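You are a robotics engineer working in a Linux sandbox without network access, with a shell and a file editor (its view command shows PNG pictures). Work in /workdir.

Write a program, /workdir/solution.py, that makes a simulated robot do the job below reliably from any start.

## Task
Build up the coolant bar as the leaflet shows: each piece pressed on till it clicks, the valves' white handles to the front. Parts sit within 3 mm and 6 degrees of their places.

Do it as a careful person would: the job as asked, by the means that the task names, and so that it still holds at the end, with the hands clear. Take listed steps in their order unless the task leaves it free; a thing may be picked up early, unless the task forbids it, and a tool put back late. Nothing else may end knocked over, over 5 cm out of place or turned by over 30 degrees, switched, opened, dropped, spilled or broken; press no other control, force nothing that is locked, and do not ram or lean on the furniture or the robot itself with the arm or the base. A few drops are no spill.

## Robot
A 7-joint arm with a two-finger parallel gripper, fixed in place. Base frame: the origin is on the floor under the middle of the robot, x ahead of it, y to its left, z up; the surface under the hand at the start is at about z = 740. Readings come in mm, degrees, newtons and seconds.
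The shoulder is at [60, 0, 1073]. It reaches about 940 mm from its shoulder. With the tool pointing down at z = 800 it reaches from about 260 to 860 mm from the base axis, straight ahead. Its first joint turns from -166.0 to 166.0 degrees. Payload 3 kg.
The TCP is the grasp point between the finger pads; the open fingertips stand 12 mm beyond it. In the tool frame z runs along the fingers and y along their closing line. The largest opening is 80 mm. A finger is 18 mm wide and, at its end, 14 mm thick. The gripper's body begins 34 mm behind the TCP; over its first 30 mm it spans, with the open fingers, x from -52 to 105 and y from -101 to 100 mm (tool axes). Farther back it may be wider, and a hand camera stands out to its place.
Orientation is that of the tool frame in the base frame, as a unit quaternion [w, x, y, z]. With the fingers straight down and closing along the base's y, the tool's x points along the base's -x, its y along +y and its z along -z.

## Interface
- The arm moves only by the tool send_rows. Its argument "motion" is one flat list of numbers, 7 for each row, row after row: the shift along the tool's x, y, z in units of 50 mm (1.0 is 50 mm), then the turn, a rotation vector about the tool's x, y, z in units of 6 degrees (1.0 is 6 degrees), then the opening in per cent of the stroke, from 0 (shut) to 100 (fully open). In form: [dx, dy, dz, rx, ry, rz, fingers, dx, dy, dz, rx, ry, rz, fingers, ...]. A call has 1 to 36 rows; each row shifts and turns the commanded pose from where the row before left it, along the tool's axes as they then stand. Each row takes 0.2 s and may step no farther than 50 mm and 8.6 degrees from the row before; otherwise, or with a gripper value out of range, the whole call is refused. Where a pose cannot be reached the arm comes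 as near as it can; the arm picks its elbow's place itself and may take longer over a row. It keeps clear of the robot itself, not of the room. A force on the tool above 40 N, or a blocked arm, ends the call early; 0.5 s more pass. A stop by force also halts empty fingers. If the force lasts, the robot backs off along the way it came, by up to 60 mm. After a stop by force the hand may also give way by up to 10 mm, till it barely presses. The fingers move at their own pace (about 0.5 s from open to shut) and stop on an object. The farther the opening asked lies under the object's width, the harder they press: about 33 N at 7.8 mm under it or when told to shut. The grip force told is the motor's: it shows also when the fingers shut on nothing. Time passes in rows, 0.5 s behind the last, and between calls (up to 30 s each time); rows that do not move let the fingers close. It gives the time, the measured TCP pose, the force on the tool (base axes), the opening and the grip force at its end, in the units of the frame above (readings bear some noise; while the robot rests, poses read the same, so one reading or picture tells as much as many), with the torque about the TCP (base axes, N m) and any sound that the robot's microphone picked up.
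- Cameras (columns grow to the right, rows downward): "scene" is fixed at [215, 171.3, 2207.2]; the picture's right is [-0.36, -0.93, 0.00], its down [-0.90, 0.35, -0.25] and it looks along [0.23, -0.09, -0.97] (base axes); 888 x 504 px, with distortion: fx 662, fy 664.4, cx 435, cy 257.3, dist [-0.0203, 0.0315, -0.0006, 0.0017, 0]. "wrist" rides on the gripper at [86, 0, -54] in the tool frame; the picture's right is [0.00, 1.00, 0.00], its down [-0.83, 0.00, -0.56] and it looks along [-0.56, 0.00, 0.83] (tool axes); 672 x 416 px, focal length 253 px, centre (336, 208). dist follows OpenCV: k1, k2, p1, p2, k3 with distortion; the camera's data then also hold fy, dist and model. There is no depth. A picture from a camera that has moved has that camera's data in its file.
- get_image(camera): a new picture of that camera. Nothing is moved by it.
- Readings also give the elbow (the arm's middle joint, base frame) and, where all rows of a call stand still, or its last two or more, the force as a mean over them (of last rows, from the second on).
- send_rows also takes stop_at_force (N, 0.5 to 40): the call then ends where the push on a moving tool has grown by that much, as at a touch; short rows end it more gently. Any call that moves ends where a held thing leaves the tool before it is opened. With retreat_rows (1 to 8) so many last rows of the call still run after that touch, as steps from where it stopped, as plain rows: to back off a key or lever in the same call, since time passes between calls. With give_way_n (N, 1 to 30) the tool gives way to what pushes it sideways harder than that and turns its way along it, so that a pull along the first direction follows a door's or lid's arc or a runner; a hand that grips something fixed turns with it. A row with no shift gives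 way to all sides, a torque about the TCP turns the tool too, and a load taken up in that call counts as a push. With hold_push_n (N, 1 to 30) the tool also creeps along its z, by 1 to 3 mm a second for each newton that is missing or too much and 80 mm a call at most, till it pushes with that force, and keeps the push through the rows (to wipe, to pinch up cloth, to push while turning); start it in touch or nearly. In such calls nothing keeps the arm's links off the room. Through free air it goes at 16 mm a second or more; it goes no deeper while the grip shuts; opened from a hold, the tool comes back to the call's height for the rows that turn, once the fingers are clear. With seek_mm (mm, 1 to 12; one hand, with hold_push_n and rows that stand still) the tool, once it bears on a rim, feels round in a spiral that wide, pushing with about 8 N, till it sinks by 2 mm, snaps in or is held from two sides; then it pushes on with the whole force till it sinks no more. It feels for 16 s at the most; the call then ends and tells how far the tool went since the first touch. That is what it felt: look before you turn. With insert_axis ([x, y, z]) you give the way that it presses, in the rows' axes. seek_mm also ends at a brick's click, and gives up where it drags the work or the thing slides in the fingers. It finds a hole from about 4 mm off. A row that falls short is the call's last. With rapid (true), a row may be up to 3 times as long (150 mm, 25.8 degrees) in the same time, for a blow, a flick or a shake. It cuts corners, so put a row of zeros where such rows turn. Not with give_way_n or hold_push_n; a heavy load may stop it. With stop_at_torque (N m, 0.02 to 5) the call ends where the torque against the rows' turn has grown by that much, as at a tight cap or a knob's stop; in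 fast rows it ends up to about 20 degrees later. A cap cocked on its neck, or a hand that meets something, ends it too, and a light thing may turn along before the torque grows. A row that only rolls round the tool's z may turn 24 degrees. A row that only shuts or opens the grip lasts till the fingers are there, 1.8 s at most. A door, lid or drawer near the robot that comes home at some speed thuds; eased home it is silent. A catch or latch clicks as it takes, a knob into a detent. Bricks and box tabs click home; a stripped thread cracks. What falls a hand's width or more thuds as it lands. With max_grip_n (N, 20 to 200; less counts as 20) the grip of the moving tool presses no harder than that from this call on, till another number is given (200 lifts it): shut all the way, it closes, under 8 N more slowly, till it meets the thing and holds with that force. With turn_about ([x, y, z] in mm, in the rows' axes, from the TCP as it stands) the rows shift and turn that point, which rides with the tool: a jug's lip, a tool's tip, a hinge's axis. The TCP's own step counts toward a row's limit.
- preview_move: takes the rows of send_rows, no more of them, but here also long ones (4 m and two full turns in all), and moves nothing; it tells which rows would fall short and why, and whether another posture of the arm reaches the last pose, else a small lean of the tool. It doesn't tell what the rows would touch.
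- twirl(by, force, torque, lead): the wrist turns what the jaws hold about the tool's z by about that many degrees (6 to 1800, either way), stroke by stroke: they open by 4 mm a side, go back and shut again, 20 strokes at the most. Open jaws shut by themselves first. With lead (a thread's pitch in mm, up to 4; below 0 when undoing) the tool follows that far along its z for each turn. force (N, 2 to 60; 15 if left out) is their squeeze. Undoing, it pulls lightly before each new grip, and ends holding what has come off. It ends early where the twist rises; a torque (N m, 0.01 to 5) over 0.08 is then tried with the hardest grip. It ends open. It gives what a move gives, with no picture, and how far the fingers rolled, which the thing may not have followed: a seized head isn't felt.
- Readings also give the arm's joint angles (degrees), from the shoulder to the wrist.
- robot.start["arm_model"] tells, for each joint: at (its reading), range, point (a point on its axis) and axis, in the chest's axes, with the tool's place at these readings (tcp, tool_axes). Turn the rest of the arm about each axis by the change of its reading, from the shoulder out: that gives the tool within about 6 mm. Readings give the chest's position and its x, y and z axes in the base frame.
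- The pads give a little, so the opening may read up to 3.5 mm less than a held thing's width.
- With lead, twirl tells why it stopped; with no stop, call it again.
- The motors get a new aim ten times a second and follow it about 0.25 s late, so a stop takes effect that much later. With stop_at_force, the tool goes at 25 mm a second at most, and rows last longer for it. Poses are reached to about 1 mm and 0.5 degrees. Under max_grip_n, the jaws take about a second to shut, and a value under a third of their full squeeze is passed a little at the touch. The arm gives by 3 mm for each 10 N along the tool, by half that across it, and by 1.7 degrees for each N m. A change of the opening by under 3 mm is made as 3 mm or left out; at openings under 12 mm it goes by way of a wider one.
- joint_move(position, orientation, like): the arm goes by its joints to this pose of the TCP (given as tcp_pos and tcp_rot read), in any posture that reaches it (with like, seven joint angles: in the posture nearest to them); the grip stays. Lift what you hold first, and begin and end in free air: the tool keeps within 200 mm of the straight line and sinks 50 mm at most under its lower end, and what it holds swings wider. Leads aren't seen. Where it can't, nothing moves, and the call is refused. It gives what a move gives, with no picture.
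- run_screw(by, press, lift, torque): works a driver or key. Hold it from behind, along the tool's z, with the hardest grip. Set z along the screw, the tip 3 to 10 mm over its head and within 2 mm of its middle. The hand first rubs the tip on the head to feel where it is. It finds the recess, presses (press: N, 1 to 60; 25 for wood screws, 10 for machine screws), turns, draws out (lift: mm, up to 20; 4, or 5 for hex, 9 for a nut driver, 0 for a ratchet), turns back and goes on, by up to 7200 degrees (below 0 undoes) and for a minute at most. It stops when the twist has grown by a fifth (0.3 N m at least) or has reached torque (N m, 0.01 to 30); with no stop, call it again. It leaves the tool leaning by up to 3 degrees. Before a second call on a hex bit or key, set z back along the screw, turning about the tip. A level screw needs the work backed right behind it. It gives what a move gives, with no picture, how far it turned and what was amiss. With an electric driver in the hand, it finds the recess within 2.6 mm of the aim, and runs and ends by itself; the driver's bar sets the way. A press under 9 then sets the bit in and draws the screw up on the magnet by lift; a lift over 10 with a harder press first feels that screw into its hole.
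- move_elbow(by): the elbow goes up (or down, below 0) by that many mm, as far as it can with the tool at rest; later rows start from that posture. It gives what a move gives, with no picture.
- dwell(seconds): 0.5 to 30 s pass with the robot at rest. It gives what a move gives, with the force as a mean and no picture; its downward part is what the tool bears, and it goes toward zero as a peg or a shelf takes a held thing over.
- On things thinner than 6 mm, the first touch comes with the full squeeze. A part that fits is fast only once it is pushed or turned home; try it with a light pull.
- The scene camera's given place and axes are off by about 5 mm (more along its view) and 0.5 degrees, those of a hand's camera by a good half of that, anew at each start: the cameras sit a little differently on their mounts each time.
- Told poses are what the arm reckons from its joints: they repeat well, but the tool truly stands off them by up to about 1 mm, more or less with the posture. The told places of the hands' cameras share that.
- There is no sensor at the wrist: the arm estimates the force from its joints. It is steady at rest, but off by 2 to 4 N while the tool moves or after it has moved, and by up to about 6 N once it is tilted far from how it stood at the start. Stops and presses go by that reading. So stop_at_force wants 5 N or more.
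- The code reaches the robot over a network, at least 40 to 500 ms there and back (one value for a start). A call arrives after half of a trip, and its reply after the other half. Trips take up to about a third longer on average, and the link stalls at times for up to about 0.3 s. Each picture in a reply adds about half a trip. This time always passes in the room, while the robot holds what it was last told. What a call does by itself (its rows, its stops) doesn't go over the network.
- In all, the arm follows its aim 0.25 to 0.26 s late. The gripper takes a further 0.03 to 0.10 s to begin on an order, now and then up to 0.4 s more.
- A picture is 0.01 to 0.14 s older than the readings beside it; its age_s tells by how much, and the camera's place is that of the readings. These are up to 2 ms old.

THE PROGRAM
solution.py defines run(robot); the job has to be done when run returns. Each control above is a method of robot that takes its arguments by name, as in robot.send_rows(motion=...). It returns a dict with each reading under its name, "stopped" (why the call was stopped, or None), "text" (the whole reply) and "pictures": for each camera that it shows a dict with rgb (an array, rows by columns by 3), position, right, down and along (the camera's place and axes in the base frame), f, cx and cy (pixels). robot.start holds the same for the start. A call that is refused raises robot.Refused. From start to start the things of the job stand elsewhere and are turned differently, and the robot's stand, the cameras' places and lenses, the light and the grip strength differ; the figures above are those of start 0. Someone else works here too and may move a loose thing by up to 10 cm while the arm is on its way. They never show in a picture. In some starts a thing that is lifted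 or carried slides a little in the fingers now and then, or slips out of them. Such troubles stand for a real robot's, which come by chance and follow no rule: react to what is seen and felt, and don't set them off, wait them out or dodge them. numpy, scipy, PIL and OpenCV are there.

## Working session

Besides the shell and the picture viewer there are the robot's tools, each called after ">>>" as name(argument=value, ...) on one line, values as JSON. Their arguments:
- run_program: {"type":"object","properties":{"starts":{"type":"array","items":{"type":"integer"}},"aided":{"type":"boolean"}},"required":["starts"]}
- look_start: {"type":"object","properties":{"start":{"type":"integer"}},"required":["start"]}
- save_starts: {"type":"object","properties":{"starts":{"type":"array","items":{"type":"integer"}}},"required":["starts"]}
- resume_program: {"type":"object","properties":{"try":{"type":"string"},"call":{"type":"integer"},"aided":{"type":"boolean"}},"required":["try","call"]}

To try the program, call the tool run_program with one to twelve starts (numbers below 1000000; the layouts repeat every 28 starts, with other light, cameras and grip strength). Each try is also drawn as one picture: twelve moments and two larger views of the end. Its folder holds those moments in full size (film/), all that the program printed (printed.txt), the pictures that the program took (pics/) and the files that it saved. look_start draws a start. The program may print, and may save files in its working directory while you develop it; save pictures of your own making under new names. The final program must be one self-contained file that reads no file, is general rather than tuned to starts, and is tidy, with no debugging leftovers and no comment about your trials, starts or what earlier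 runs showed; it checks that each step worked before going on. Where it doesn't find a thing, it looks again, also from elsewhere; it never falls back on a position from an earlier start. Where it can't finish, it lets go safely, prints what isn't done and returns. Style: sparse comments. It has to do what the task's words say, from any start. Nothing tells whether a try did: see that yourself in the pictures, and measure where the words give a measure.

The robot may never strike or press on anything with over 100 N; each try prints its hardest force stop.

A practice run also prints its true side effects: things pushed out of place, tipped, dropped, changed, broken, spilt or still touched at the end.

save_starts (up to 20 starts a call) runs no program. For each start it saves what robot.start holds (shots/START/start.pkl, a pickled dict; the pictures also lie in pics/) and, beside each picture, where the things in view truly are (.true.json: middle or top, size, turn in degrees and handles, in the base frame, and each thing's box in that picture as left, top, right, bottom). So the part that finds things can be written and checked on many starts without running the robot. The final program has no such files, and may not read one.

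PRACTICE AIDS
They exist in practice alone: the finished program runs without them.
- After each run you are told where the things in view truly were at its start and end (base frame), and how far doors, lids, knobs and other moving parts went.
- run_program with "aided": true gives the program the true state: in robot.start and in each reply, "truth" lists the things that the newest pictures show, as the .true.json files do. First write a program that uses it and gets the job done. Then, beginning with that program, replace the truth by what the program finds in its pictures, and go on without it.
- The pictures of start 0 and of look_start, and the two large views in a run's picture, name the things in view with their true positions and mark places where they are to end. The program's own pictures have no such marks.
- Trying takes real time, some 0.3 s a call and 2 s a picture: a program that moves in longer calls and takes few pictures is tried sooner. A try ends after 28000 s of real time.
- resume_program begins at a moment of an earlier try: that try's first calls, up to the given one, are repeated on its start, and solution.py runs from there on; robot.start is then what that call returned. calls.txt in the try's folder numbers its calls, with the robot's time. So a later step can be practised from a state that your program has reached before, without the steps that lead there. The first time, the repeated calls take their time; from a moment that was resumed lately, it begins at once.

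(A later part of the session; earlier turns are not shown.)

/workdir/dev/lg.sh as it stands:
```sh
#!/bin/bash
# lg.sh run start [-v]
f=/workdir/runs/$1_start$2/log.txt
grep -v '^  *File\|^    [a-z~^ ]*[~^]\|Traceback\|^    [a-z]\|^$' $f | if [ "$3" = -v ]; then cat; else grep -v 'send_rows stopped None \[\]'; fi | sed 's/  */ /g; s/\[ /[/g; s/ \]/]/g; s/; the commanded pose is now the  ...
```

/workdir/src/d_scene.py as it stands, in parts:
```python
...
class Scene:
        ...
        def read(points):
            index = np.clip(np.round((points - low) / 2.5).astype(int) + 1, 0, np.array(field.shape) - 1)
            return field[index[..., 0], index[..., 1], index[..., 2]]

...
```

View /workdir/runs/013_start4/film.png

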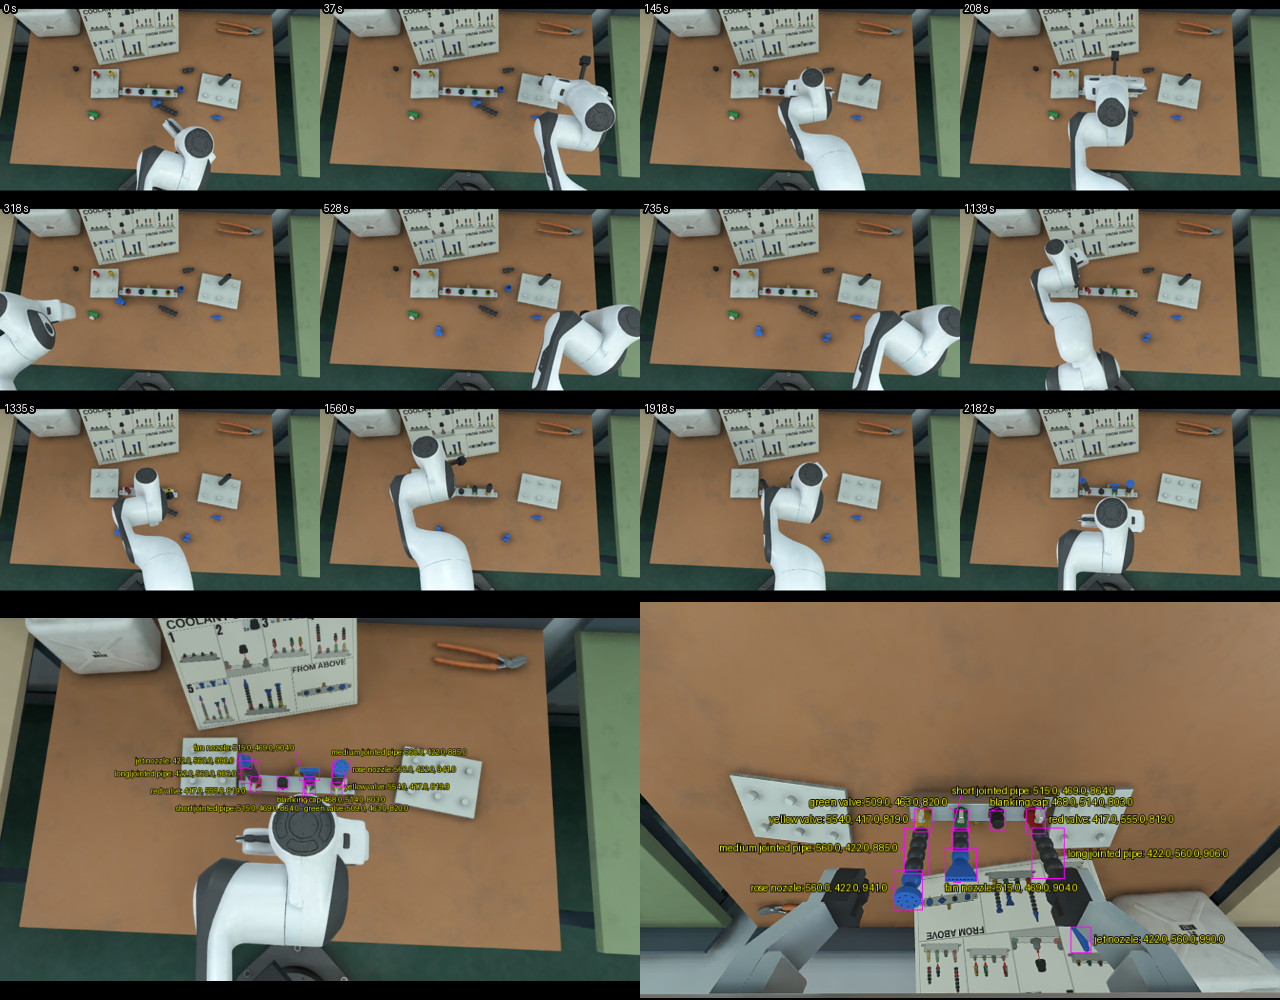

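```bash
cd /workdir && dev/lg.sh 013 4 -v | awk '$1>=1600 && $1<=1960' | cut -c1-330 | sed 's/ | /\n      | /g' | grep -v 'gre top' | cut -c1-150 | head -150
```

```text
 1604 c767 fit_stack -> v136 n2 sh[80 90] shift[-0.3 0.4 -0.1] red top[-0.4 -0.3] lean[-0.5 -0.4] yaw1 m0.3 err [0.1 -0.5 -0.5] tilt 0.6/0 yaw -0
      | lon top[-1.2 -0.7] lean[-0.4 -0.2] m1.0 err [-0.1 0.3 -0.7] tilt 0.4/0
 1604 c767 fit_stack -> v136 n2 sh[79 91] shift[-0.2 0.4 -0.4] 
 1604 c767 plan -> fan c7.5(1.9,2.8) lean-53 z10 w25/36 tilt51 2s
 1604 c767 take fan
 1618 c774 watch -> v138 err [0.4 -0.7 2.7] tilt 109.9/104
 1618 c774 plan -> fan c5.9(1.6,3.8) lean-60 z8 w25/36 tilt50 2s
 1629 c779 close_on -> w 25.1 F [0.8 -0.1 2.3]
 1631 c780 mount 
 1643 c787 in_hand -> v139 moved [0.7 -0. 0.4] [-0. -0. 0.] err [-2.4 -1.8 -1.3] tilt 0.1/3 yaw 171
 1645 c789 in_hand -> v140 moved [0.5 -0.1 0.3] [-0. 0. 0.] err [-2.1 -3. -1.9] tilt 0.1/3 yaw 171
 1645 c789 anchor -> [0.5 0.4 -0.5]
 1650 c792 press tilt 60 dir [0.7 0.6] q [-27 67 72 124 -152 44 99] idle [1.2 0.2 1.1]
 1651 c793 send_rows stopped None [] [0.3 -0.3 11.] [0.9, 1.0, 3.8] 24.5
 1652 c794 send_rows stopped None [] [-1. 0.2 10.9] [1.9, 0.2, 10.1] 24.5
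 1654 c795 send_rows stopped None [] [-0.6 0.2 10.8] [0.5, 0.0, 14.5] 24.5
 1655 c796 send_rows stopped None [] [-0.5 -0. 10.7] [0.4, 0.1, 20.4] 24.5
 1656 c797 send_rows stopped None [] [-0.5 0.2 10.7] [0.3, 0.2, 22.9] 24.5
 1658 c798 send_rows stopped None [] [-0.2 0.1 10.6] [-0.1, 0.8, 27.4] 24.5
 1659 c799 send_rows stopped None [] [-0.1 0.1 10.2] [-0.6, 0.2, 30.1] 24.5
 1661 c800 send_rows stopped None [] [0.4 0.2 9.5] [0.0, 1.0, 31.5] 24.3
 1662 c801 send_rows stopped None [] [0. 0.5 8.7] [1.1, 2.4, 32.2] 24.5
 1664 c802 send_rows stopped None [] [-0.8 -0.1 2.5] [-1.0, 2.0, 20.6] 24.7
 1665 c803 send_rows stopped None [] [-0.5 -0. 1.1] [-1.0, 2.2, 21.5] 24.3
 1666 c804 send_rows stopped None [] [0.1 0.2 0.1] [-0.7, 0.6, 23.2] 24.3
 1668 c805 send_rows stopped None [] [0.1 0.3 -0.8] [-1.7, 1.1, 24.5] 24.3
 1669 c806 send_rows stopped None [] [1.7 -0.1 -2.8] [1.4, 3.0, 23.5] 24.3
 1670 c807 send_rows stopped None [] [0.9 -0.6 -3.2] [2.4, 2.6, 27.3] 24.3
 1672 c808 send_rows stopped None [] [0.1 0.4 -4.6] [3.3, 2.8, 25.5] 24.3
 1673 c809 send_rows stopped None ['heard: snap'] [-0.4 0.2 -6.1] [2.5, 2.3, 27.0] 24.3
 1675 c810 send_rows stopped None [] [-0.5 -0. -6.] [1.2, 2.0, 3.5] 24.3
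 1675 c810 press -> True rot [-0. -0. 0.1]
      | sho top[0.6 1.] lean[0.5 0.8] m0.5 err [-0.4 -0.6 -0.5] tilt 0.9/1
      | fan top[-0.9 2.5] lean[-2.5 2.5] yaw0 m1.0 err [-8.1 -6.4 1.1] tilt 3.5/32
 1681 c814 true_up 6
      | sho top[1. 2.9] lean[1. 3.3] m1.1 err [0.5 -0. -0.3] tilt 3.4/1
      | fan top[3. 17.5] lean[3.3 24.3] yaw-2 m7.5 err [-0.3 -1.8 0.1] tilt 25.4/31
 1699 c825 fit_stack -> v143 n2 sh[80 96 86] shift[0.1 -0.1 0.2] 
 1699 c825 trim short pipe
 1699 c825 plan -> short pipe c4.2(1.9,1.9) lean-53 z30 w25/36 tilt49 7s
 1722 c834 anchor -> [0. 0.1 0.1]
 1728 c837 close_on -> w 24.5 F [0. 1.9 2.5]
      | sho top[1.2 2.2] lean[1.8 3.] m1.0 err [2.9 0.6 -0.9] tilt 3.5/1
      | fan top[2. 15.3] lean[1.4 22.] yaw-2 m6.7 err [2.2 -0.6 -0.6] tilt 22.6/28 yaw 170
      | sho top[0.4 1.4] lean[1.4 2.4] m0.8 err [3. 0.6 -0.8] tilt 2.8/2
      | fan top[0.8 14.1] lean[0.5 21.4] yaw-2 m6.5 err [2.8 -0.5 -0.4] tilt 21.9/27 yaw 170
      | sho top[-0.3 1.3] lean[0.8 2.2] m0.7 err [2.7 1. -1.] tilt 2.3/2
      | fan top[0.1 13.1] lean[0.8 19.8] yaw-2 m6.0 err [1.9 -1.5 -0.4] tilt 20.2/27 yaw 170
      | sho top[-2.2 -1.2] lean[-1.2 0.4] m1.3 err [0.5 0.5 -1.2] tilt 1.3/2
      | fan top[-2.1 13.9] lean[0.2 25.3] yaw5 m7.9 err [-0.1 -0.6 -0.7] tilt 26.2/27 yaw 177
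 1758 c858 fit_stack -> v149 n2 sh[87 95 84] shift[0.1 0.2 0.1] 
 1758 c858 trim short pipe
 1758 c858 plan -> short pipe c5.2(2.8,2.8) lean-53 z8 w25/36 tilt53 8s
 1783 c867 anchor -> [0.2 0.1 -0.2]
 1791 c872 close_on -> w 24.5 F [1.7 1. 1.6]
      | sho top[0.8 -2.7] lean[0.8 -1.4] m1.3 err [-0.4 -0.7 -1.5] tilt 1.6/2
      | fan top[1.4 11.7] lean[0.9 24.] yaw5 m7.5 err [-1.1 -1.2 -1.6] tilt 24.8/27 yaw 177
      | sho top[-0. -0.3] lean[0.2 0.4] m0.2 err [-0.6 -1. -0.6] tilt 0.4/0
      | fan top[0.9 14.] lean[1.6 23.9] yaw5 m7.5 err [-1.9 -2.1 -1.6] tilt 24.7/29 yaw 178
      | sho top[-0.1 1.2] lean[0.1 1.8] m0.5 err [0. -0.4 -0.2] tilt 1.8/0
      | fan top[1.1 17.2] lean[1.9 26.9] yaw5 m8.4 err [-0.2 -0.4 -1.1] tilt 28.0/29 yaw 178
 1823 c892 fit_stack -> v154 n2 sh[79 99 86] shift[0.2 0.2 0.1] 
 1823 c892 trim fan
 1823 c892 plan -> fan c5.9(1.7,1.7) lean68 z9 w25/36 tilt39 7s
 1842 c899 anchor -> [-0.4 0. -1.9]
 1848 c902 close_on -> w 24.3 F [-1.8 0.9 3.3]
      | sho top[1.8 0.6] lean[1. 1.6] m0.9 err [0.8 -0.8 -1.7] tilt 1.8/1
      | fan top[2.4 -1.2] lean[1.1 -3.1] yaw0 m1.3 err [0. -0.6 -3.3] tilt 3.3/1 yaw 177
      | sho top[1.4 0.2] lean[1.2 0.4] m0.6 err [0.5 -0.5 -1.] tilt 1.3/1
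      | fan top[2. 0.9] lean[0.9 1.3] yaw4 m1.3 err [0.4 0.4 -1.7] tilt 1.6/1 yaw -180
 1877 c919 fit_stack -> v158 n2 sh[74 98 86] shift[-0. 0.2 -0.7] 
 1877 c919 trim fan
 1877 c919 plan -> fan c0.6(0.5,0.5) lean0 z37 w8/19 tilt2 2s
 1887 c924 anchor -> [0.1 -0.1 -0.3]
 1895 c929 close_on -> w 8.4 F [1.5 2.5 3.8]
      | sho top[0.2 -0.2] lean[0.4 -0.1] m0.1 err [-0.3 0.1 -1.2] tilt 0.4/0
      | fan top[4.8 0.1] lean[7.8 0.4] yaw-2 m2.4 err [1.6 -1.7 -2.7] tilt 7.8/0 yaw 178
      | sho top[-1.3 -0.2] lean[-0.3 -0.] m0.7 err [-0.2 -0.1 -1.2] tilt 0.3/0
      | fan top[-0.3 -0.] lean[1.6 0.3] yaw-0 m0.5 err [2.1 -1.3 -2.6] tilt 1.6/7 yaw 178
      | sho top[0.1 -0.2] lean[1.1 -0.1] m0.3 err [-0.6 0.3 -1.3] tilt 1.1/1
      | fan top[-0. -0.] lean[-0.3 0.3] yaw-1 m0.2 err [1.7 -1.9 -1.6] tilt 0.4/9 yaw 176
      | sho top[0.8 -0.2] lean[0.4 0.1] m0.4 err [-0. -0.4 -1.] tilt 0.4/1
      | fan top[-4.6 -0.5] lean[-8.9 -0.4] yaw4 m2.9 err [1.1 0.4 -0.9] tilt 9.0/9 yaw -179
 1920 c946 fit_stack -> v164 n2 sh[73 94 91] shift[0.1 0.2 -0.1] 
 1920 c946 trim fan
 1920 c946 plan -> fan c0.4(0.3,0.3) lean-7 z37 w8/19 tilt1 2s
 1930 c951 anchor -> [-0.6 0.5 -0.6]
 1936 c954 close_on -> w 8.4 F [0.2 0.7 2.5]
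      | sho top[-3.4 0.4] lean[-3. 0.6] m1.4 err [-1.8 1. -1.3] tilt 3.1/0
      | fan top[-4.4 0.4] lean[-1.6 0.1] yaw-0 m2.3 err [-2.7 2.3 -2.7] tilt 1.6/0 yaw 180
      | sho top[0.1 0.5] lean[0.3 0.6] m0.2 err [-0.1 -0.6 -0.9] tilt 0.7/0
      | fan top[-0.3 0.7] lean[-0.7 0.4] yaw0 m0.4 err [0.1 -0.3 -1.6] tilt 0.8/0 yaw -180
 1958 c967 fit_stack -> v168 n2 sh[83 98 84] shift[0.3 0.1 -0.4] 
 1958 c967 plan -> rose c3.9(1.3,0.8) lean-60 z35 w33/44 tilt22 4s
 1958 c967 take rose
```

```bash
cd /workdir && cat dev/show.py dev/lib.py | head -90; OMP_NUM_THREADS=1 python3 dev/show.py 2 3 013.4:137:fan 013.4:138:fan 013.4:139:fan 013.4:140:fan
```

```text
exec(open('/workdir/dev/lib.py').read())
# usage: show.py cols zoom run:n[:lab] ...   (zoom 1 = whole picture; else crop round the tcp / a named thing)
cols,z=int(sys.argv[1]),float(sys.argv[2]); ims=[]
for a in sys.argv[3:]:
    r,n,*o=a.split(':'); r=r.replace('.','_start')
    v,d=recall(r,int(n)); bs=list(d['things'].values())+([d['held']] if d['held'] else [])
    if 'lab' in o: v.rgb=PAL[v.labels][:,:,::-1].astype(np.float32)
    if 'raw' in o: bs=[]
    c=[b.middle for k,b in d['things'].items() if k.replace(' ','') in o]
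    im=overlay(v,bs) if z==1 else overlay(v,bs,z,c[0] if c else apply(v.tool,(0,0,15)),int(200/z))
    cv2.putText(im,a,(4,14),0,.5,(255,255,0),1); ims.append(im)
tile(ims,cols)
import glob,pickle,time,sys
for f in sorted(glob.glob('/workdir/src/[a-y]_*.py')): exec(compile(open(f).read(),f,'exec'))
np.set_printoptions(precision=1,suppress=True,linewidth=170)
def survey_data(s):
    f=glob.glob(f'/workdir/runs/0[01][09]_start{s}/shots.pkl')[0]
    S=pickle.load(open(f,'rb')); T={}
    for o in S:
        for t in o['truth']: T.setdefault(t['name'],t)
    return S,T
SURVEYED=[0,1,2,3,4,5,6,7,8,9,10,11,12,14,17]
PAL=np.array([(60,0,60),(255,0,255),(90,130,170),(255,255,255),(0,0,0),(0,0,255),(0,200,0),(0,255,255),(255,80,0)],np.uint8)
def tile(ims,cols,path='/workdir/v/m.png'):
    ims=list(ims)
    while len(ims)%cols: ims.append(ims[0]*0)
    cv2.imwrite(path,np.vstack([np.hstack(ims[i:i+cols]) for i in range(0,len(ims),cols)]))
def overlay(view,bodies,z=1,centre=None,half=None):
    im=view.rgb[:,:,::-1].clip(0,255).astype(np.uint8); o=np.zeros(2)
    if centre is not None:
        c=view.project(centre).round(); im=cv2.getRectSubPix(im,(2*half+1,2*half+1),tuple(map(float,c))); o=c-half
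    im=cv2.resize(im,None,fx=z,fy=z,interpolation=cv2.INTER_CUBIC)
    for b in bodies:
        for p in outline(view,b)[1]:
            q=((p-o+.5)*z-.5).round().astype(int)
            if abs(q).max()<5000: cv2.circle(im,tuple(map(int,q)),int(z>3),(255,0,255),-1)
    return im
SHAPES={**PARTS,**BOARDS,'bar':BAR}
def recall(run,n):
    d=pickle.load(open(glob.glob(f'/workdir/runs/{run}/v{n:03d}.pkl')[0],'rb'))
    p=dict(d['pic']); p['rgb']=cv2.imdecode(p['rgb'],1)
    lens=Lens(p['rgb'])
    if d['lens']: vars(lens).update(d['lens'])
    v=View(p,d['width'],lens); d['things']={n:Body(SHAPES[n],T) for n,T in d['things'].items()}
    d['held']=d['load'] and Body(PARTS[d['load']['name']],v.tool@inverse(d['load']['grip']))
    return v,d
class Stub:
    pass
def job_at(run,n):
    v,d=recall(run,n); j=Job.__new__(Job); j.scene=Scene(0); j.lens=v.lens
    try:
        s=pickle.load(open(glob.glob(f'/workdir/runs/{run}/scene.pkl')[0],'rb')); j.scene.grid=j.scene.grid-j.scene.grid[0,0]+s['g0']; j.scene.heaps,j.scene.bench=s['heaps'],s['bench']
    except Exception as e: print('no scene')
    j.things=j.scene.things; j.things.update(d['things']); j.mounted=j.scene.mounted; j.mounted|=d['mounted']
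    j.arm=Stub(); j.arm.q=d['q']; j.arm.width=d['width']; j.arm.T=tool_pose(d['q']); j.planner=Planner(j.scene,j.arm); j.load=d['load'] and Load(**d['load'])
    j.shunned={n:[] for n in PARTS}
    return j,v,d
```

View /workdir/v/m.png

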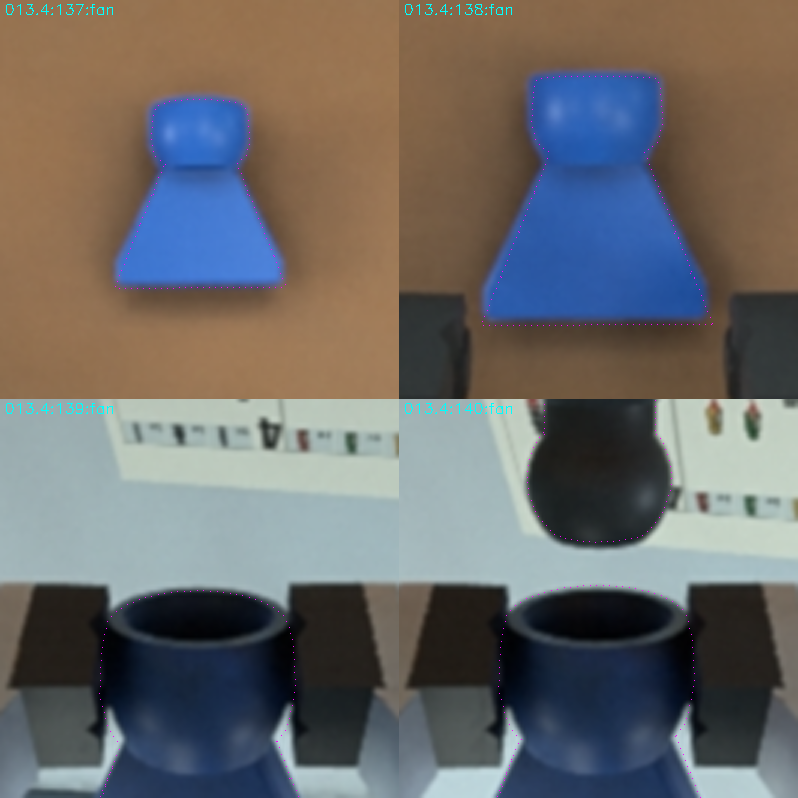

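```bash
cd /workdir && cat > dev/presses.py <<'EOF'
import glob,re,sys,numpy as np
num=lambda s:np.array([float(x) for x in re.findall(r'-?\d+\.?\d*',s)])
for f in sorted(glob.glob(f'/workdir/runs/{sys.argv[1]}/log.txt')):
    L=open(f).read().splitlines(); name=''; ih=''; w=''
    for i,l in enumerate(L):
        if ' take ' in l: name=l.split(' take ')[1]
        if 'watch ->' in l: w=l.split('err')[-1]
        if 'in_hand ->' in l: ih=l.split('err')[-1]
        if ' press tilt' in l:
            idle=num(l.split('idle')[1])[2]; tilt=l.split('tilt')[1].split()[0]; H=[];F=[]; snap=None
            for m in L[i+1:]:
                if 'send_rows' not in m: break
                b=re.findall(r'\[[^\]]*\]',m); H.append(num(b[-2])[2]); F.append(num(b[-1])[2]-idle)
                if 'snap' in m and snap is None: snap=len(H)-1
            k=next((k for k,x in enumerate(F) if x>9),None)
            sq=lambda s:re.sub(r'\s+',' ',s)
            print(f.split('/')[-2][4:].replace('start','s'),name[:7].ljust(7),tilt.rjust(3),'h9',None if k is None else H[k],'Fmax %.0f'%max(F),'snap',snap and H[snap],'n',len(H),'| W',sq(w)[:32],'| H',sq(ih)[:40])
EOF
python3 dev/presses.py '013*'
```

```text
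s0 cap       0 h9 0.7 Fmax 12 snap 0.7 n 8 | W  [-0.8 -1.8 -0.1] tilt 0.4/0 | H  [ 1.6 -0.6 0.1] tilt 0.1/1
s0 red val   1 h9 4.4 Fmax 21 snap -0.9 n 11 | W  [-0.7 -1.3 -0.8] tilt 0.3/0 yaw | H  [-1.4 -1.2 0.2] tilt 0.4/1 yaw -2
s0 green v  52 h9 4.9 Fmax 19 snap 0.2 n 10 | W  [-1.1 -0.3 0.2] tilt 92.6/93 | H  [-0.6 -1. -0.4] tilt 0.0/1 yaw 6
s0 yellow    1 h9 4.5 Fmax 19 snap -0.4 n 11 | W  [-0.3 -1.6 -0.7] tilt 0.2/0 yaw | H  [-1.2 -0.8 0.1] tilt 0.9/0 yaw -2
s0 medium    6 h9 1.3 Fmax 16 snap 0.3 n 10 | W  [-0.5 -0.7 0.1] tilt 0.9/0 | H  [-1.1 -0.2 0.3] tilt 0.2/0
s0 long pi   0 h9 1.1 Fmax 14 snap 0.1 n 10 | W  [-1.1 0. -0.5] tilt 0.4/0 | H  [-0.6 -2.2 0.3] tilt 0.1/0
s0 short p  52 h9 0.9 Fmax 14 snap -0.1 n 9 | W  [ 0.7 0.1 -0.3] tilt 92.9/91 | H  [-1.3 -0.2 -0.2] tilt 0.4/2
s0 fan      75 h9 4.8 Fmax 15 snap 1.3 n 9 | W  [-1.7 -0.3 1.5] tilt 108.7/104 | H  [-0.1 -0.6 1.8] tilt 0.3/6 yaw -4
s0 rose      1 h9 4.4 Fmax 15 snap -0.4 n 10 | W  [-1.9 -0.4 0.1] tilt 1.1/0 | H  [-0.1 -1.7 -0.5] tilt 0.2/0
s0 jet      67 h9 4.9 Fmax 16 snap 1.1 n 9 | W  [-0.4 -0.7 0.4] tilt 106.9/104 | H  [-2.1 0.4 1.6] tilt 0.1/2
s4 cap      30 h9 0.8 Fmax 13 snap -0.1 n 9 | W  [ 0.6 -0.8 -0.4] tilt 1.1/0 | H  [ 0.7 0. -0.9] tilt 0.1/1
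s4 red val  10 h9 3.1 Fmax 18 snap -1.5 n 13 | W  [-0.5 -0.5 -0.5] tilt 0.7/0 yaw | H  [ 1. 0.1 -1.4] tilt 1.0/2 yaw 0
s4 green v  52 h9 5.9 Fmax 19 snap 0.5 n 10 | W  [ 0.8 -0.6 0.4] tilt 91.8/93 | H  [ 0.9 -0.8 -0.2] tilt 0.1/3 yaw 4
s4 yellow    0 h9 5.2 Fmax 18 snap 0.4 n 11 | W  [ 0.6 -0.6 -0.4] tilt 1.0/0 yaw | H  [ 0.5 -1.6 0.5] tilt 0.6/1 yaw 1
s4 short p  53 h9 0.8 Fmax 16 snap 0.1 n 10 | W  [ 0.4 0.6 -0.4] tilt 90.2/90 | H  [ 0.9 -0.1 -0.7] tilt 0.3/0
s4 medium   94 h9 2.1 Fmax 17 snap 0.7 n 9 | W  [ 0.1 -1.3 -0.3] tilt 90.1/90 | H  [ 0.5 -0.4 -1.5] tilt 0.4/1
s4 long pi   0 h9 1.5 Fmax 15 snap 0.1 n 11 | W  [-0.6 -0. -0.5] tilt 0.3/0 | H  [ 1. -0.3 0.2] tilt 0.2/0
s4 fan      60 h9 10.8 Fmax 31 snap -6.1 n 18 | W  [ 0.4 -0.7 2.7] tilt 109.9/104 | H  [-2.1 -3. -1.9] tilt 0.1/3 yaw 171
s4 rose     52 h9 4.0 Fmax 15 snap -0.6 n 10 | W  [ 1.4 -0.3 -0.7] tilt 83.0/82 | H  [-0.4 0.5 -0.3] tilt 0.4/1
s4 jet      68 h9 3.2 Fmax 15 snap -0.4 n 10 | W  [-0.6 0.2 1.9] tilt 110.8/105 | H  [-0.5 0.6 -0.4] tilt 0.1/6
s6 cap       0 h9 -0.3 Fmax 10 snap -0.3 n 8 | W  [-0.9 1.2 0.5] tilt 3.1/0 | H  [-1.1 1.3 -0.6] tilt 0.2/3
s6 red val  85 h9 6.4 Fmax 19 snap 1.8 n 9 | W  [ 0.9 1.5 -5.7] tilt 92.4/94 | H  [ 4.3 -2.1 1.7] tilt 0.5/1 yaw -37
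s6 green v  65 h9 12.8 Fmax 36 snap None n 10 | W  [-0.5 -0. 0.5] tilt 94.5/93 | H  [4. 1.1 0. ] tilt 0.7/1 yaw 7
s6 green v  63 h9 4.8 Fmax 19 snap -0.6 n 10 | W  [ 0.1 -0.4 1. ] tilt 94.6/94 | H  [-0.8 0.2 -0.9] tilt 2.4/4 yaw 10
s6 yellow    1 h9 5.3 Fmax 19 snap -0.0 n 12 | W  [ 0. 0.2 -0.4] tilt 1.0/0 yaw - | H  [-0.7 0.7 0.2] tilt 0.6/1 yaw 0
s6 short p  60 h9 1.7 Fmax 15 snap 0.3 n 9 | W  [-0.3 0.7 -0.4] tilt 90.2/90 | H  [1.7 1.7 0.5] tilt 0.4/2
s6 medium   65 h9 1.4 Fmax 16 snap 0.1 n 9 | W  [ 0.1 -0.2 -0.1] tilt 89.6/90 | H  [ 2. -0.2 0.3] tilt 0.7/0
s6 long pi   0 h9 0.9 Fmax 15 snap -0.3 n 10 | W  [-0.4 0.3 -0.5] tilt 0.4/0 | H  [-0.2 0.4 -0.6] tilt 0.3/0
s6 rose     10 h9 4.0 Fmax 16 snap -0.6 n 11 | W  [-1.5 -0.3 0.3] tilt 2.0/0 | H  [-0.7 1.3 0.1] tilt 0.6/0
s6 jet      68 h9 4.3 Fmax 14 snap 1.0 n 8 | W  [-0.7 0.4 7.2] tilt 103.3/104 | H  [1. 0.4 0.9] tilt 0.1/6
s7 cap       0 h9 -0.5 Fmax 11 snap -0.5 n 9 | W  [-0.5 -0.1 -0.2] tilt 0.6/0 | H  [-0.1 -2.5 -0.1] tilt 0.1/1
s7 red val  17 h9 4.3 Fmax 20 snap -0.6 n 13 | W  [-1.8 -1.6 -0.7] tilt 0.4/0 yaw | H  [-1.2 -0.5 -0.8] tilt 0.1/2 yaw -1
s7 green v   0 h9 4.4 Fmax 21 snap -0.6 n 12 | W  [-0.6 -1.4 -0.6] tilt 0.4/0 yaw | H  [-0.9 -0.8 0.1] tilt 0.2/1 yaw -4
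s7 yellow    1 h9 4.5 Fmax 20 snap -0.8 n 12 | W  [-0.8 -0.7 -0.7] tilt 0.1/0 yaw | H  [-1.1 -1.7 0.1] tilt 0.3/1 yaw 1
s7 short p  53 h9 0.8 Fmax 14 snap -0.1 n 9 | W  [-1.4 1.4 -0.3] tilt 90.6/90 | H  [-0.1 -0.9 -0.6] tilt 0.3/1
s7 medium   68 h9 0.7 Fmax 15 snap -0.3 n 10 | W  [-0.3 0.2 -0.1] tilt 89.6/90 | H  [-0.2 0.1 -1.4] tilt 0.6/1
s7 long pi   0 h9 1.6 Fmax 16 snap 0.5 n 11 | W  [-1.5 0.4 -0.6] tilt 0.2/0 | H  [ 0.4 -0.4 -0.1] tilt 0.2/0
s7 fan      60 h9 3.2 Fmax 16 snap -1.5 n 11 | W  [-1. -0.5 0.8] tilt 105.7/104 | H  [-1.7 -2. -1.6] tilt 0.1/2 yaw -177
s7 rose     90 h9 1.1 Fmax 17 snap -2.0 n 10 | W  [-3. 0.9 0.8] tilt 85.4/82 | H  [ 0.3 -0.1 -2.8] tilt 0.2/2
s7 jet      68 h9 4.8 Fmax 15 snap -0.0 n 10 | W  [-0.9 -0.2 4.4] tilt 104.6/105 | H  [-1.7 -0.2 -0.9] tilt 0.1/0
```

```bash
cd /workdir && dev/lg.sh 013 6 | grep -E 'plan|TROUBLE|survey ->|stopped st|stopped the|shove|park|loosen|recover|watch' | cut -c1-150 | head -90
```

```text
 88 c46 survey -> v11 eye [-2.3 -3.1 -2.6 1.5 -26.7 19.8] missing [] 34s
 88 c46 plan -> cap c3.1(0.8,0.6) lean0 z19 w25/36 tilt2 1s
 88 c46 plan -> red valve c10.5(0.7,2.3) lean82 z51 w19/30 tilt12 1s
 88 c46 plan -> green valve c7.9(1.0,3.7) lean-53 z12 w25/36 tilt41 2s
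 88 c46 plan -> yellow valve c1.4(0.6,0.5) lean0 z31 w22/33 tilt1 4s
 88 c46 plan -> short pipe c6.0(1.1,1.3) lean-53 z10 w25/31 tilt38 2s
 88 c46 plan -> medium pipe c5.1(1.3,0.8) lean-60 z32 w25/36 tilt30 3s
 88 c46 plan -> long pipe c2.1(0.4,0.8) lean0 z117 w25/36 tilt0 8s
 88 c46 plan -> fan None 0s
 88 c46 plan -> fan None 0s
 88 c46 plan -> fan None 0s
 88 c46 shove -> [357.6 -535.9 757.5] to [400.7 -514.7 757.5] tilt 12 9s
 128 c53 push TROUBLE the fan is not where it was
 128 c53 recover 
 166 c80 survey -> v19 eye [-2.3 -3.1 -2.6 1.5 -26.7 19.8] missing [] 18s
 166 c80 plan -> fan None 0s
 166 c80 plan -> fan None 0s
 166 c80 plan -> fan None 1s
 166 c80 shove -> [357.1 -539.8 757.5] to [453.7 -491.4 757.5] tilt 12 7s
 198 c86 watch -> v21 err [-1.2 -2.5 3.3] tilt 93.4/104
 200 c87 shove -> [356.8 -533.8 757.5] to [440.6 -506.9 757.5] tilt 12 8s
 263 c124 survey -> v27 eye [-2.3 -3.1 -2.6 1.5 -26.7 19.8] missing [] 18s
 263 c124 plan -> fan None 0s
 263 c124 plan -> fan c6.0(0.9,1.6) lean-105 z4 w25/36 tilt8 2s
 293 c131 watch -> v29 err [-0.2 0.9 -0.4] tilt 101.1/104
 293 c131 plan -> fan c3.8(0.7,1.5) lean-105 z4 w25/36 tilt8 1s
 304 c138 park 
 330 c152 plan -> fan c7.8(1.3,3.3) lean-75 z8 w25/36 tilt29 3s
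 330 c152 plan -> rose c1.4(0.9,0.4) lean-7 z36 w33/44 tilt6 4s
 330 c152 plan -> jet c7.5(1.5,1.4) lean-68 z8 w25/31 tilt38 5s
 330 c152 plan -> cap c3.1(0.8,0.8) lean0 z16 w25/36 tilt2 1s
 352 c159 watch -> v32 err [-0.9 1.2 0.5] tilt 3.1/0
 352 c159 plan -> cap c0.0(0.4,0.4) lean0 z16 w25/36 tilt3 1s
 396 c194 plan -> red valve c10.5(0.4,2.2) lean82 z51 w19/30 tilt13 1s
 405 c200 watch -> v39 err [0.9 1.5 -5.7] tilt 92.4/94
 405 c200 plan -> red valve c8.1(0.3,2.3) lean82 z51 w19/30 tilt12 1s
 462 c244 plan -> red valve c1.3(1.1,1.1) lean0 z31 w22/33 tilt2 5s
 483 c255 send_rows stopped stopped in row 3: the force on the tool changed by as much as was asked; the commanded pose now lies on the row's line, as
 483 c255 trim TROUBLE the fingers met something on their way to the red valve
 483 c255 true_up TROUBLE the fingers met something on their way to the red valve
 483 c255 recover 
 522 c282 survey -> v53 eye [-2.3 -3.1 -2.6 1.5 -26.7 19.8] missing [] 16s
 551 c291 plan -> red valve c0.6(0.4,0.4) lean0 z31 w22/33 tilt3 5s
 601 c320 plan -> green valve c7.2(0.5,2.1) lean-68 z53 w19/30 tilt26 1s
 612 c328 watch -> v62 err [-0.5 -0. 0.5] tilt 94.5/93
 612 c328 plan -> green valve c5.2(0.3,2.4) lean-68 z53 w19/30 tilt27 1s
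 649 c357 mount TROUBLE the green valve did not click
 649 c357 recover 
 651 c358 park 
 669 c369 send_rows stopped stopped in row 5: the force on the tool changed by as much as was asked; the commanded pose now lies on the row's line, as
 711 c398 survey -> v72 eye [-2.3 -3.1 -2.6 1.5 -26.7 19.8] missing [] 12s
 711 c398 plan -> green valve c8.2(1.3,2.3) lean-68 z53 w19/30 tilt26 2s
 711 c398 plan -> green valve c8.2(1.3,2.3) lean-68 z53 w19/30 tilt26 2s
 736 c405 watch -> v74 err [0.1 -0.4 1.] tilt 94.6/94
 736 c405 plan -> green valve c6.0(1.1,2.5) lean-68 z53 w19/30 tilt27 1s
 794 c449 plan -> green valve c0.6(0.4,0.4) lean0 z31 w22/33 tilt1 5s
 832 c474 plan -> yellow valve c1.2(0.5,0.6) lean0 z31 w22/33 tilt1 4s
 845 c481 watch -> v87 err [0. 0.2 -0.4] tilt 1.0/0 yaw -0
 845 c481 plan -> yellow valve c-1.0(0.3,0.5) lean0 z31 w22/33 tilt1 4s
 902 c523 plan -> short pipe c5.5(0.9,1.2) lean-53 z10 w25/31 tilt39 1s
 914 c532 watch -> v95 err [-0.3 0.7 -0.4] tilt 90.2/90
 914 c532 plan -> short pipe c4.1(0.7,1.8) lean-60 z10 w25/31 tilt30 1s
 963 c569 plan -> short pipe c0.7(0.4,0.4) lean0 z31 w25/36 tilt2 3s
 1001 c597 plan -> medium pipe c5.4(1.5,1.1) lean-60 z32 w25/36 tilt30 5s
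 1015 c604 watch -> v108 err [0.1 -0.2 -0.1] tilt 89.6/90
 1015 c604 plan -> medium pipe c3.2(1.2,1.1) lean-60 z32 w25/36 tilt30 1s
 1074 c650 plan -> long pipe c2.0(0.8,0.3) lean0 z117 w25/36 tilt0 7s
 1094 c659 watch -> v117 err [-0.4 0.3 -0.5] tilt 0.4/0
 1094 c659 plan -> long pipe c-0.2(0.4,0.6) lean0 z117 w25/36 tilt0 5s
 1156 c705 plan -> red valve c8.6(1.5,1.5) lean75 z8 w25/36 tilt75 8s
 1189 c724 trim TROUBLE the arm fell short
 1189 c724 true_up TROUBLE the arm fell short
 1189 c724 recover 
 1190 c725 withdraw TROUBLE the arm fell short
 1190 c725 recover TROUBLE the arm fell short
 1190 c725 recover 
 1232 c753 survey -> v133 eye [-2.3 -3.1 -2.6 1.5 -26.7 19.8] missing [] 5s
 1250 c762 plan -> long pipe c1.1(0.3,0.3) lean0 z117 w25/36 tilt3 5s
 1288 c790 plan -> fan c8.6(1.4,3.5) lean-75 z9 w25/36 tilt29 2s
 1299 c797 watch -> v143 err [0.5 -0.2 5.7] tilt 111.7/104
 1299 c797 plan -> fan c5.6(0.9,3.0) lean-82 z7 w25/36 tilt30 1s
 1322 c810 joint_move stopped the held thing left the tool ['heard: thud'] [345. -407.6 1028.4] [0.3, -1.8, -3.4] 0.0
 1322 c810 mount TROUBLE a move was stopped: the held thing left the tool
 1322 c810 recover 
 1391 c856 survey -> v155 eye [-2.3 -3.1 -2.6 1.5 -26.7 19.8] missing ['fan'] 15s
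 1391 c856 plan -> rose c1.5(1.0,0.4) lean-7 z36 w33/44 tilt7 2s
 1411 c863 watch -> v157 err [-1.5 -0.3 0.3] tilt 2.0/0
 1411 c863 plan -> rose c-0.6(0.8,0.5) lean-7 z36 w33/44 tilt10 2s
 1464 c904 plan -> jet c7.1(1.1,1.4) lean-68 z8 w25/31 tilt38 2s
 1476 c911 watch -> v165 err [-0.7 0.4 7.2] tilt 103.3/104
```

View /workdir/runs/013_start6/film.png

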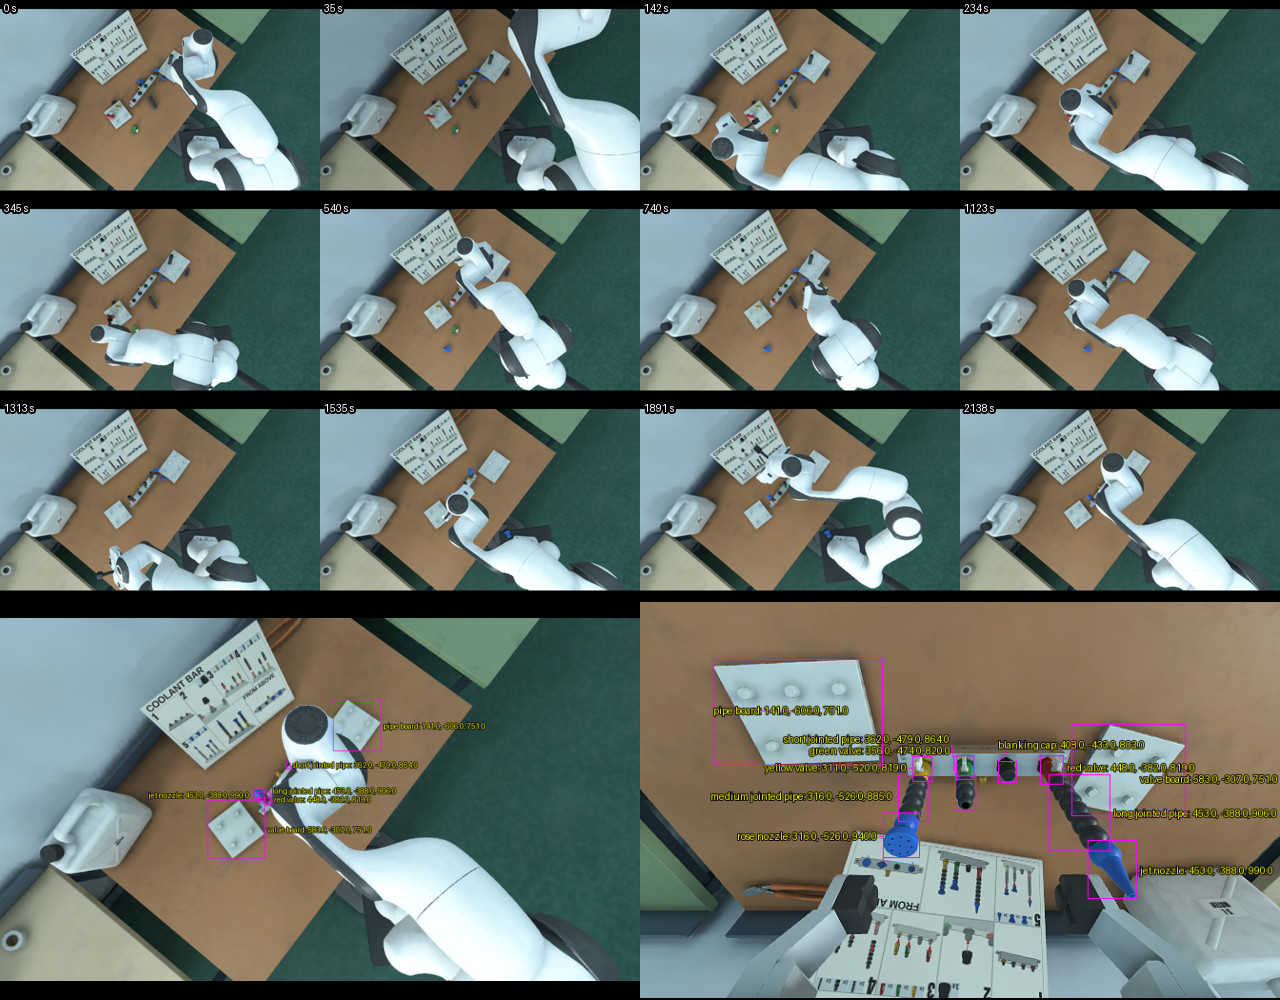

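```bash
cd /workdir && ls runs/013_start6 | grep -v '^v[0-9]'; sed -n '800,812p' runs/013_start6/calls.txt | cut -c1-420; echo; sed -n '705,727p' runs/013_start6/calls.txt | cut -c1-300; dev/lg.sh 013 6 -v | awk '$1>=1150 && $1<=1192' | cut -c1-260
```

```text
calls.txt
film
film.png
log.txt
pics
printed.txt
scene.pkl
solution.py
800 1304.0 s send_rows
801 1304.9 s send_rows
802 1306.5 s send_rows
803 1307.8 s send_rows
804 1309.7 s send_rows
805 1312.6 s joint_move
806 1314.7 s joint_move
807 1316.7 s joint_move
808 1318.7 s joint_move
809 1320.8 s joint_move
810 1322.3 s joint_move
811 1323.8 s send_rows
812 1326.2 s joint_move

705 1155.7 s get_image
706 1165.7 s send_rows
707 1167.6 s joint_move
708 1169.5 s joint_move
709 1171.4 s joint_move
710 1172.5 s dwell
711 1173.8 s send_rows
712 1173.9 s get_image
713 1175.4 s send_rows
714 1176.3 s send_rows
715 1177.1 s send_rows
716 1178.8 s send_rows
717 1180.1 s send_rows
718 1182.7 s send_rows
719 1182.9 s get_image
720 1184.2 s send_rows
721 1184.4 s get_image
722 1185.9 s send_rows
723 1187.3 s send_rows
724 1188.6 s send_rows
725 1190.0 s send_rows
726 1193.5 s send_rows
727 1194.9 s send_rows
 1156 c705 fit_stack -> v124 n2 sh[45 87] shift[-0.1 -0.1 -0.1] red top[-0.2 -0.1] lean[-0.2 -0.1] yaw8 m2.3 err [1.6 2.5 -0.5] tilt 0.2/0 yaw -21 | lon top[0.5 0.8] lean[0.3 0.4] m0.7 err [-0. 0.3 -0.7] tilt 0.5/0
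 1156 c705 fit_stack -> v124 n2 sh[82 85] shift[-0.3 -0.1 0.1] red top[-0.2 -0.] lean[-0.3 -0.] yaw29 m8.4 err [0.4 -0. -0.5] tilt 0.3/0 yaw -0 | lon top[0.6 0.8] lean[0.4 0.4] m0.7 err [-0. 0.3 -0.8] tilt 0.5/0
 1156 c705 fit_stack -> v124 n2 sh[83 87] shift[-0. -0.2 -0.5] 
 1156 c705 trim red valve
 1156 c705 plan -> red valve c8.6(1.5,1.5) lean75 z8 w25/36 tilt75 8s
 1174 c712 anchor -> [0.2 0.1 -1.2]
 1180 c717 close_on -> w 24.7 F [2.8 -5.8 -1.5]
 1183 c719 fit_stack -> v126 n1 sh[100 0] shift[1. 0.1 -0.6] red top[2.3 -1.7] lean[2.9 -2.2] yaw0 m1.1 err [-1.2 0.1 -0.5] tilt 3.6/1 yaw -2 | lon top[9.6 -5.7] lean[3.3 -1.8] m8.0 err [-6. -0.9 -0.5] tilt 3.7/1
 1184 c721 fit_stack -> v127 n1 sh[40 36] shift[1.5 0.4 -0.3] red top[-3.4 2.1] lean[-4.3 2.7] yaw0 m1.5 err [0.3 0.7 -0.7] tilt 5.1/3 yaw -1 | lon top[-10.5 6.6] lean[-3.2 2.] m8.9 err [1.9 1.5 -1.5] tilt 3.8/3
 1189 c724 trim TROUBLE the arm fell short
 1189 c724 true_up TROUBLE the arm fell short
 1189 c724 recover 
 1189 c724 withdraw 
 1190 c725 withdraw TROUBLE the arm fell short
 1190 c725 recover TROUBLE the arm fell short
 1190 c725 recover 
 1190 c725 withdraw 
```

```bash
cd /workdir && sed -n '548,555p' runs/013_start4/calls.txt | cut -c1-420; dev/lg.sh 013 0 | grep -B6 -m1 TROUBLE | cut -c1-200; grep -n -i refus runs/013_start0/calls.txt | head -3
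```

```text
548 1218.0 s send_rows
549 1220.0 s send_rows
550 1221.5 s send_rows
551 1223.7 s send_rows
552 1225.8 s joint_move
553 1228.4 s send_rows
554 1231.6 s joint_move
555 1234.4 s joint_move
 607 c397 plan -> short pipe c7.6(1.2,2.8) lean-53 z53 w19/30 tilt38 3s
 607 c397 take short pipe
 622 c405 watch -> v68 err [0.4 -0.4 -0.3] tilt 93.0/91
 622 c405 plan -> short pipe c6.8(1.1,3.8) lean-60 z52 w19/30 tilt33 2s
 631 c410 close_on -> w 17.5 F [-0.7 -1.1 1.3]
 633 c411 mount 
 645 c416 mount TROUBLE a move was refused: it found no way there; nothing moved
```

```bash
cd /workdir && dev/lg.sh 013 6 | awk '($1>=400 && $1<=605) || ($1>=1100 && $1<=1156)' | cut -c1-230
```

```text
 405 c200 watch -> v39 err [0.9 1.5 -5.7] tilt 92.4/94
 405 c200 plan -> red valve c8.1(0.3,2.3) lean82 z51 w19/30 tilt12 1s
 413 c205 close_on -> w 17.5 F [-0.4 -0.3 -1.3]
 415 c206 mount 
 424 c212 in_hand -> v40 moved [1.1 -0.4 0.7] [0.1 -1.9 0.7] err [4.2 -1.5 1.2] tilt 2.0/2 yaw -37
 426 c214 in_hand -> v41 moved [0.4 0. 0.4] [0. -0.3 0.1] err [4.3 -2.1 1.7] tilt 0.5/1 yaw -37
 426 c214 anchor -> [-0.5 -0.2 -0.1]
 428 c215 press tilt 85 dir [1. -0.1] q [-68 29 6 136 118 75 11] idle [0.5 -2.9 -3.2]
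 436 c223 send_rows stopped None ['heard: snap'] [0.5 -0.2 1.8] [1.3, -2.0, 12.3] 17.1
 437 c224 press -> True rot [-0. 0.1 0.2]
 437 c225 fit_stack -> v42 n1 sh[80] shift[-0.7 -0.2 -0.4] red top[-1.1 1.3] lean[-1.5 1.7] yaw-90 m26.5 err [4.3 -1.8 -0.5] tilt 2.2/1 yaw -37
 439 c227 fit_stack -> v43 n1 sh[68] shift[-0.5 -0.3 -0.1] red top[-0.4 0.4] lean[-0.5 0.5] yaw-90 m26.5 err [4.7 -2.7 -1.4] tilt 0.7/2 yaw -36
 440 c229 fit_stack -> v44 n1 sh[68] shift[-0.4 -0.5 -0.1] red top[-0.1 0.5] lean[-0.1 0.6] yaw-90 m26.5 err [4.6 -1.9 -1.3] tilt 0.6/2 yaw -36
 445 c232 true_up 5
 462 c244 fit_stack -> v46 n2 sh[63] shift[-0.2 -0.2 -0.1] red top[1.4 -0.9] lean[1.8 -1.1] yaw-85 m25.1 err [3.1 -1.5 -1.4] tilt 2.1/2 yaw -31
 462 c244 fit_stack -> v46 n2 sh[64] shift[-0.2 -0.3 -0.2] 
 462 c244 trim red valve
 462 c244 plan -> red valve c1.3(1.1,1.1) lean0 z31 w22/33 tilt2 5s
 479 c252 anchor -> [-0.4 -0.5 -0.9]
 483 c255 send_rows stopped stopped in row 3: the force on the tool changed by as much as was asked; the commanded pose now lies on the row's line, as far along as the tool got [] [452.8 -386.3 842.5] [-0.3, -0.7, -0.6] 33.4
 483 c255 trim TROUBLE the fingers met something on their way to the red valve
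 483 c255 true_up TROUBLE the fingers met something on their way to the red valve
 483 c255 recover 
 483 c255 withdraw 
 483 c255 survey 
 522 c282 survey -> v53 eye [-2.3 -3.1 -2.6 1.5 -26.7 19.8] missing [] 16s
 522 c282 true_up 5
 551 c291 fit_stack -> v55 n2 sh[64] shift[-0.4 -0.3 -0.] red top[-2.1 -1.1] lean[-2.7 -1.4] yaw-85 m25.0 err [3.3 -2.1 -1.2] tilt 3.1/3 yaw -31
 551 c291 fit_stack -> v55 n2 sh[64] shift[-0.4 -0.4 -0.2] 
 551 c291 trim red valve
 551 c291 plan -> red valve c0.6(0.4,0.4) lean0 z31 w22/33 tilt3 5s
 562 c296 anchor -> [-0.3 -0.2 0.4]
 568 c301 close_on -> w 22.0 F [2.1 -0.4 0.1]
 575 c303 fit_stack -> v57 n1 sh[86] shift[-0.4 -0.2 -0.3] red top[-0. 0.3] lean[-0. 0.4] yaw2 m0.5 err [1.3 3. -0.2] tilt 0.4/0 yaw -29
 576 c305 fit_stack -> v58 n1 sh[90] shift[-0.5 -0.1 -0.6] red top[0. -0.1] lean[0. -0.1] yaw1 m0.2 err [2.2 3.2 -0.4] tilt 0.1/0 yaw -29
 601 c320 fit_stack -> v60 n2 sh[60] shift[-0.3 -0.6 -0.] red top[0. -0.1] lean[0. -0.1] yaw-1 m0.3 err [2.3 3.4 -0.7] tilt 0.1/0 yaw -31
 601 c320 fit_stack -> v60 n2 sh[61] shift[-0.2 -0.7 -0.2] 
 601 c320 plan -> green valve c7.2(0.5,2.1) lean-68 z53 w19/30 tilt26 1s
 601 c320 take green valve
 1107 c665 close_on -> w 24.7 F [-0.5 0.2 -0.9]
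 1109 c666 mount 
 1120 c673 in_hand -> v118 moved [-0.7 0. 0.1] [-0.3 0.3 -0.] err [-0.7 0.1 0.1] tilt 0.4/1
 1122 c675 in_hand -> v119 moved [-0.1 -0. 0.] [-0. -0. -0.] err [-0.2 0.4 -0.6] tilt 0.3/0
 1122 c675 anchor -> [0.2 0.1 -0.6]
 1125 c678 press tilt 0 dir [-0. -0.] q [-41 8 -3 125 0 47 16] idle [0.1 0.4 -0.8]
 1135 c687 send_rows stopped None ['heard: snap'] [0.1 -0.6 -0.3] [-0.5, -0.5, 13.7] 24.7
 1136 c688 press -> True rot [0.2 -0.3 0.]
 1136 c689 fit_stack -> v120 n1 sh[36 90] shift[0.2 -0.1 -0.7] red top[-0. -0.2] lean[-0. -0.2] yaw-1 m0.3 err [2.3 3.4 -0.7] tilt 0.2/0 yaw -30 | lon top[0.1 -0.8] lean[0.1 -0.3] m0.5 err [-0.5 -0. -0.7] tilt 0.3/0
 1137 c691 fit_stack -> v121 n1 sh[32 93] shift[0.3 0.1 -0.4] red top[-0.2 -0.2] lean[-0.2 -0.3] yaw-1 m0.3 err [2.4 3.5 -0.4] tilt 0.4/0 yaw -30 | lon top[-0. -0.8] lean[0.1 -0.3] m0.6 err [-0.5 0.1 -0.5] tilt 0.3/0
 1139 c693 fit_stack -> v122 n1 sh[36 92] shift[0.4 0.1 -0.6] red top[-0.2 0.2] lean[-0.2 0.2] yaw-1 m0.3 err [1.5 3.4 -0.3] tilt 0.3/0 yaw -30 | lon top[-0.2 0.8] lean[0. 0.3] m0.6 err [0.3 0.5 -0.4] tilt 0.3/0
 1144 c697 true_up 5
 1156 c705 fit_stack -> v124 n2 sh[45 87] shift[-0.1 -0.1 -0.1] red top[-0.2 -0.1] lean[-0.2 -0.1] yaw8 m2.3 err [1.6 2.5 -0.5] tilt 0.2/0 yaw -21 | lon top[0.5 0.8] lean[0.3 0.4] m0.7 err [-0. 0.3 -0.7] tilt 0.5/0
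 1156 c705 fit_stack -> v124 n2 sh[82 85] shift[-0.3 -0.1 0.1] red top[-0.2 -0.] lean[-0.3 -0.] yaw29 m8.4 err [0.4 -0. -0.5] tilt 0.3/0 yaw -0 | lon top[0.6 0.8] lean[0.4 0.4] m0.7 err [-0. 0.3 -0.8] tilt 0.5/0
 1156 c705 fit_stack -> v124 n2 sh[83 87] shift[-0. -0.2 -0.5] 
 1156 c705 trim red valve
 1156 c705 plan -> red valve c8.6(1.5,1.5) lean75 z8 w25/36 tilt75 8s
```

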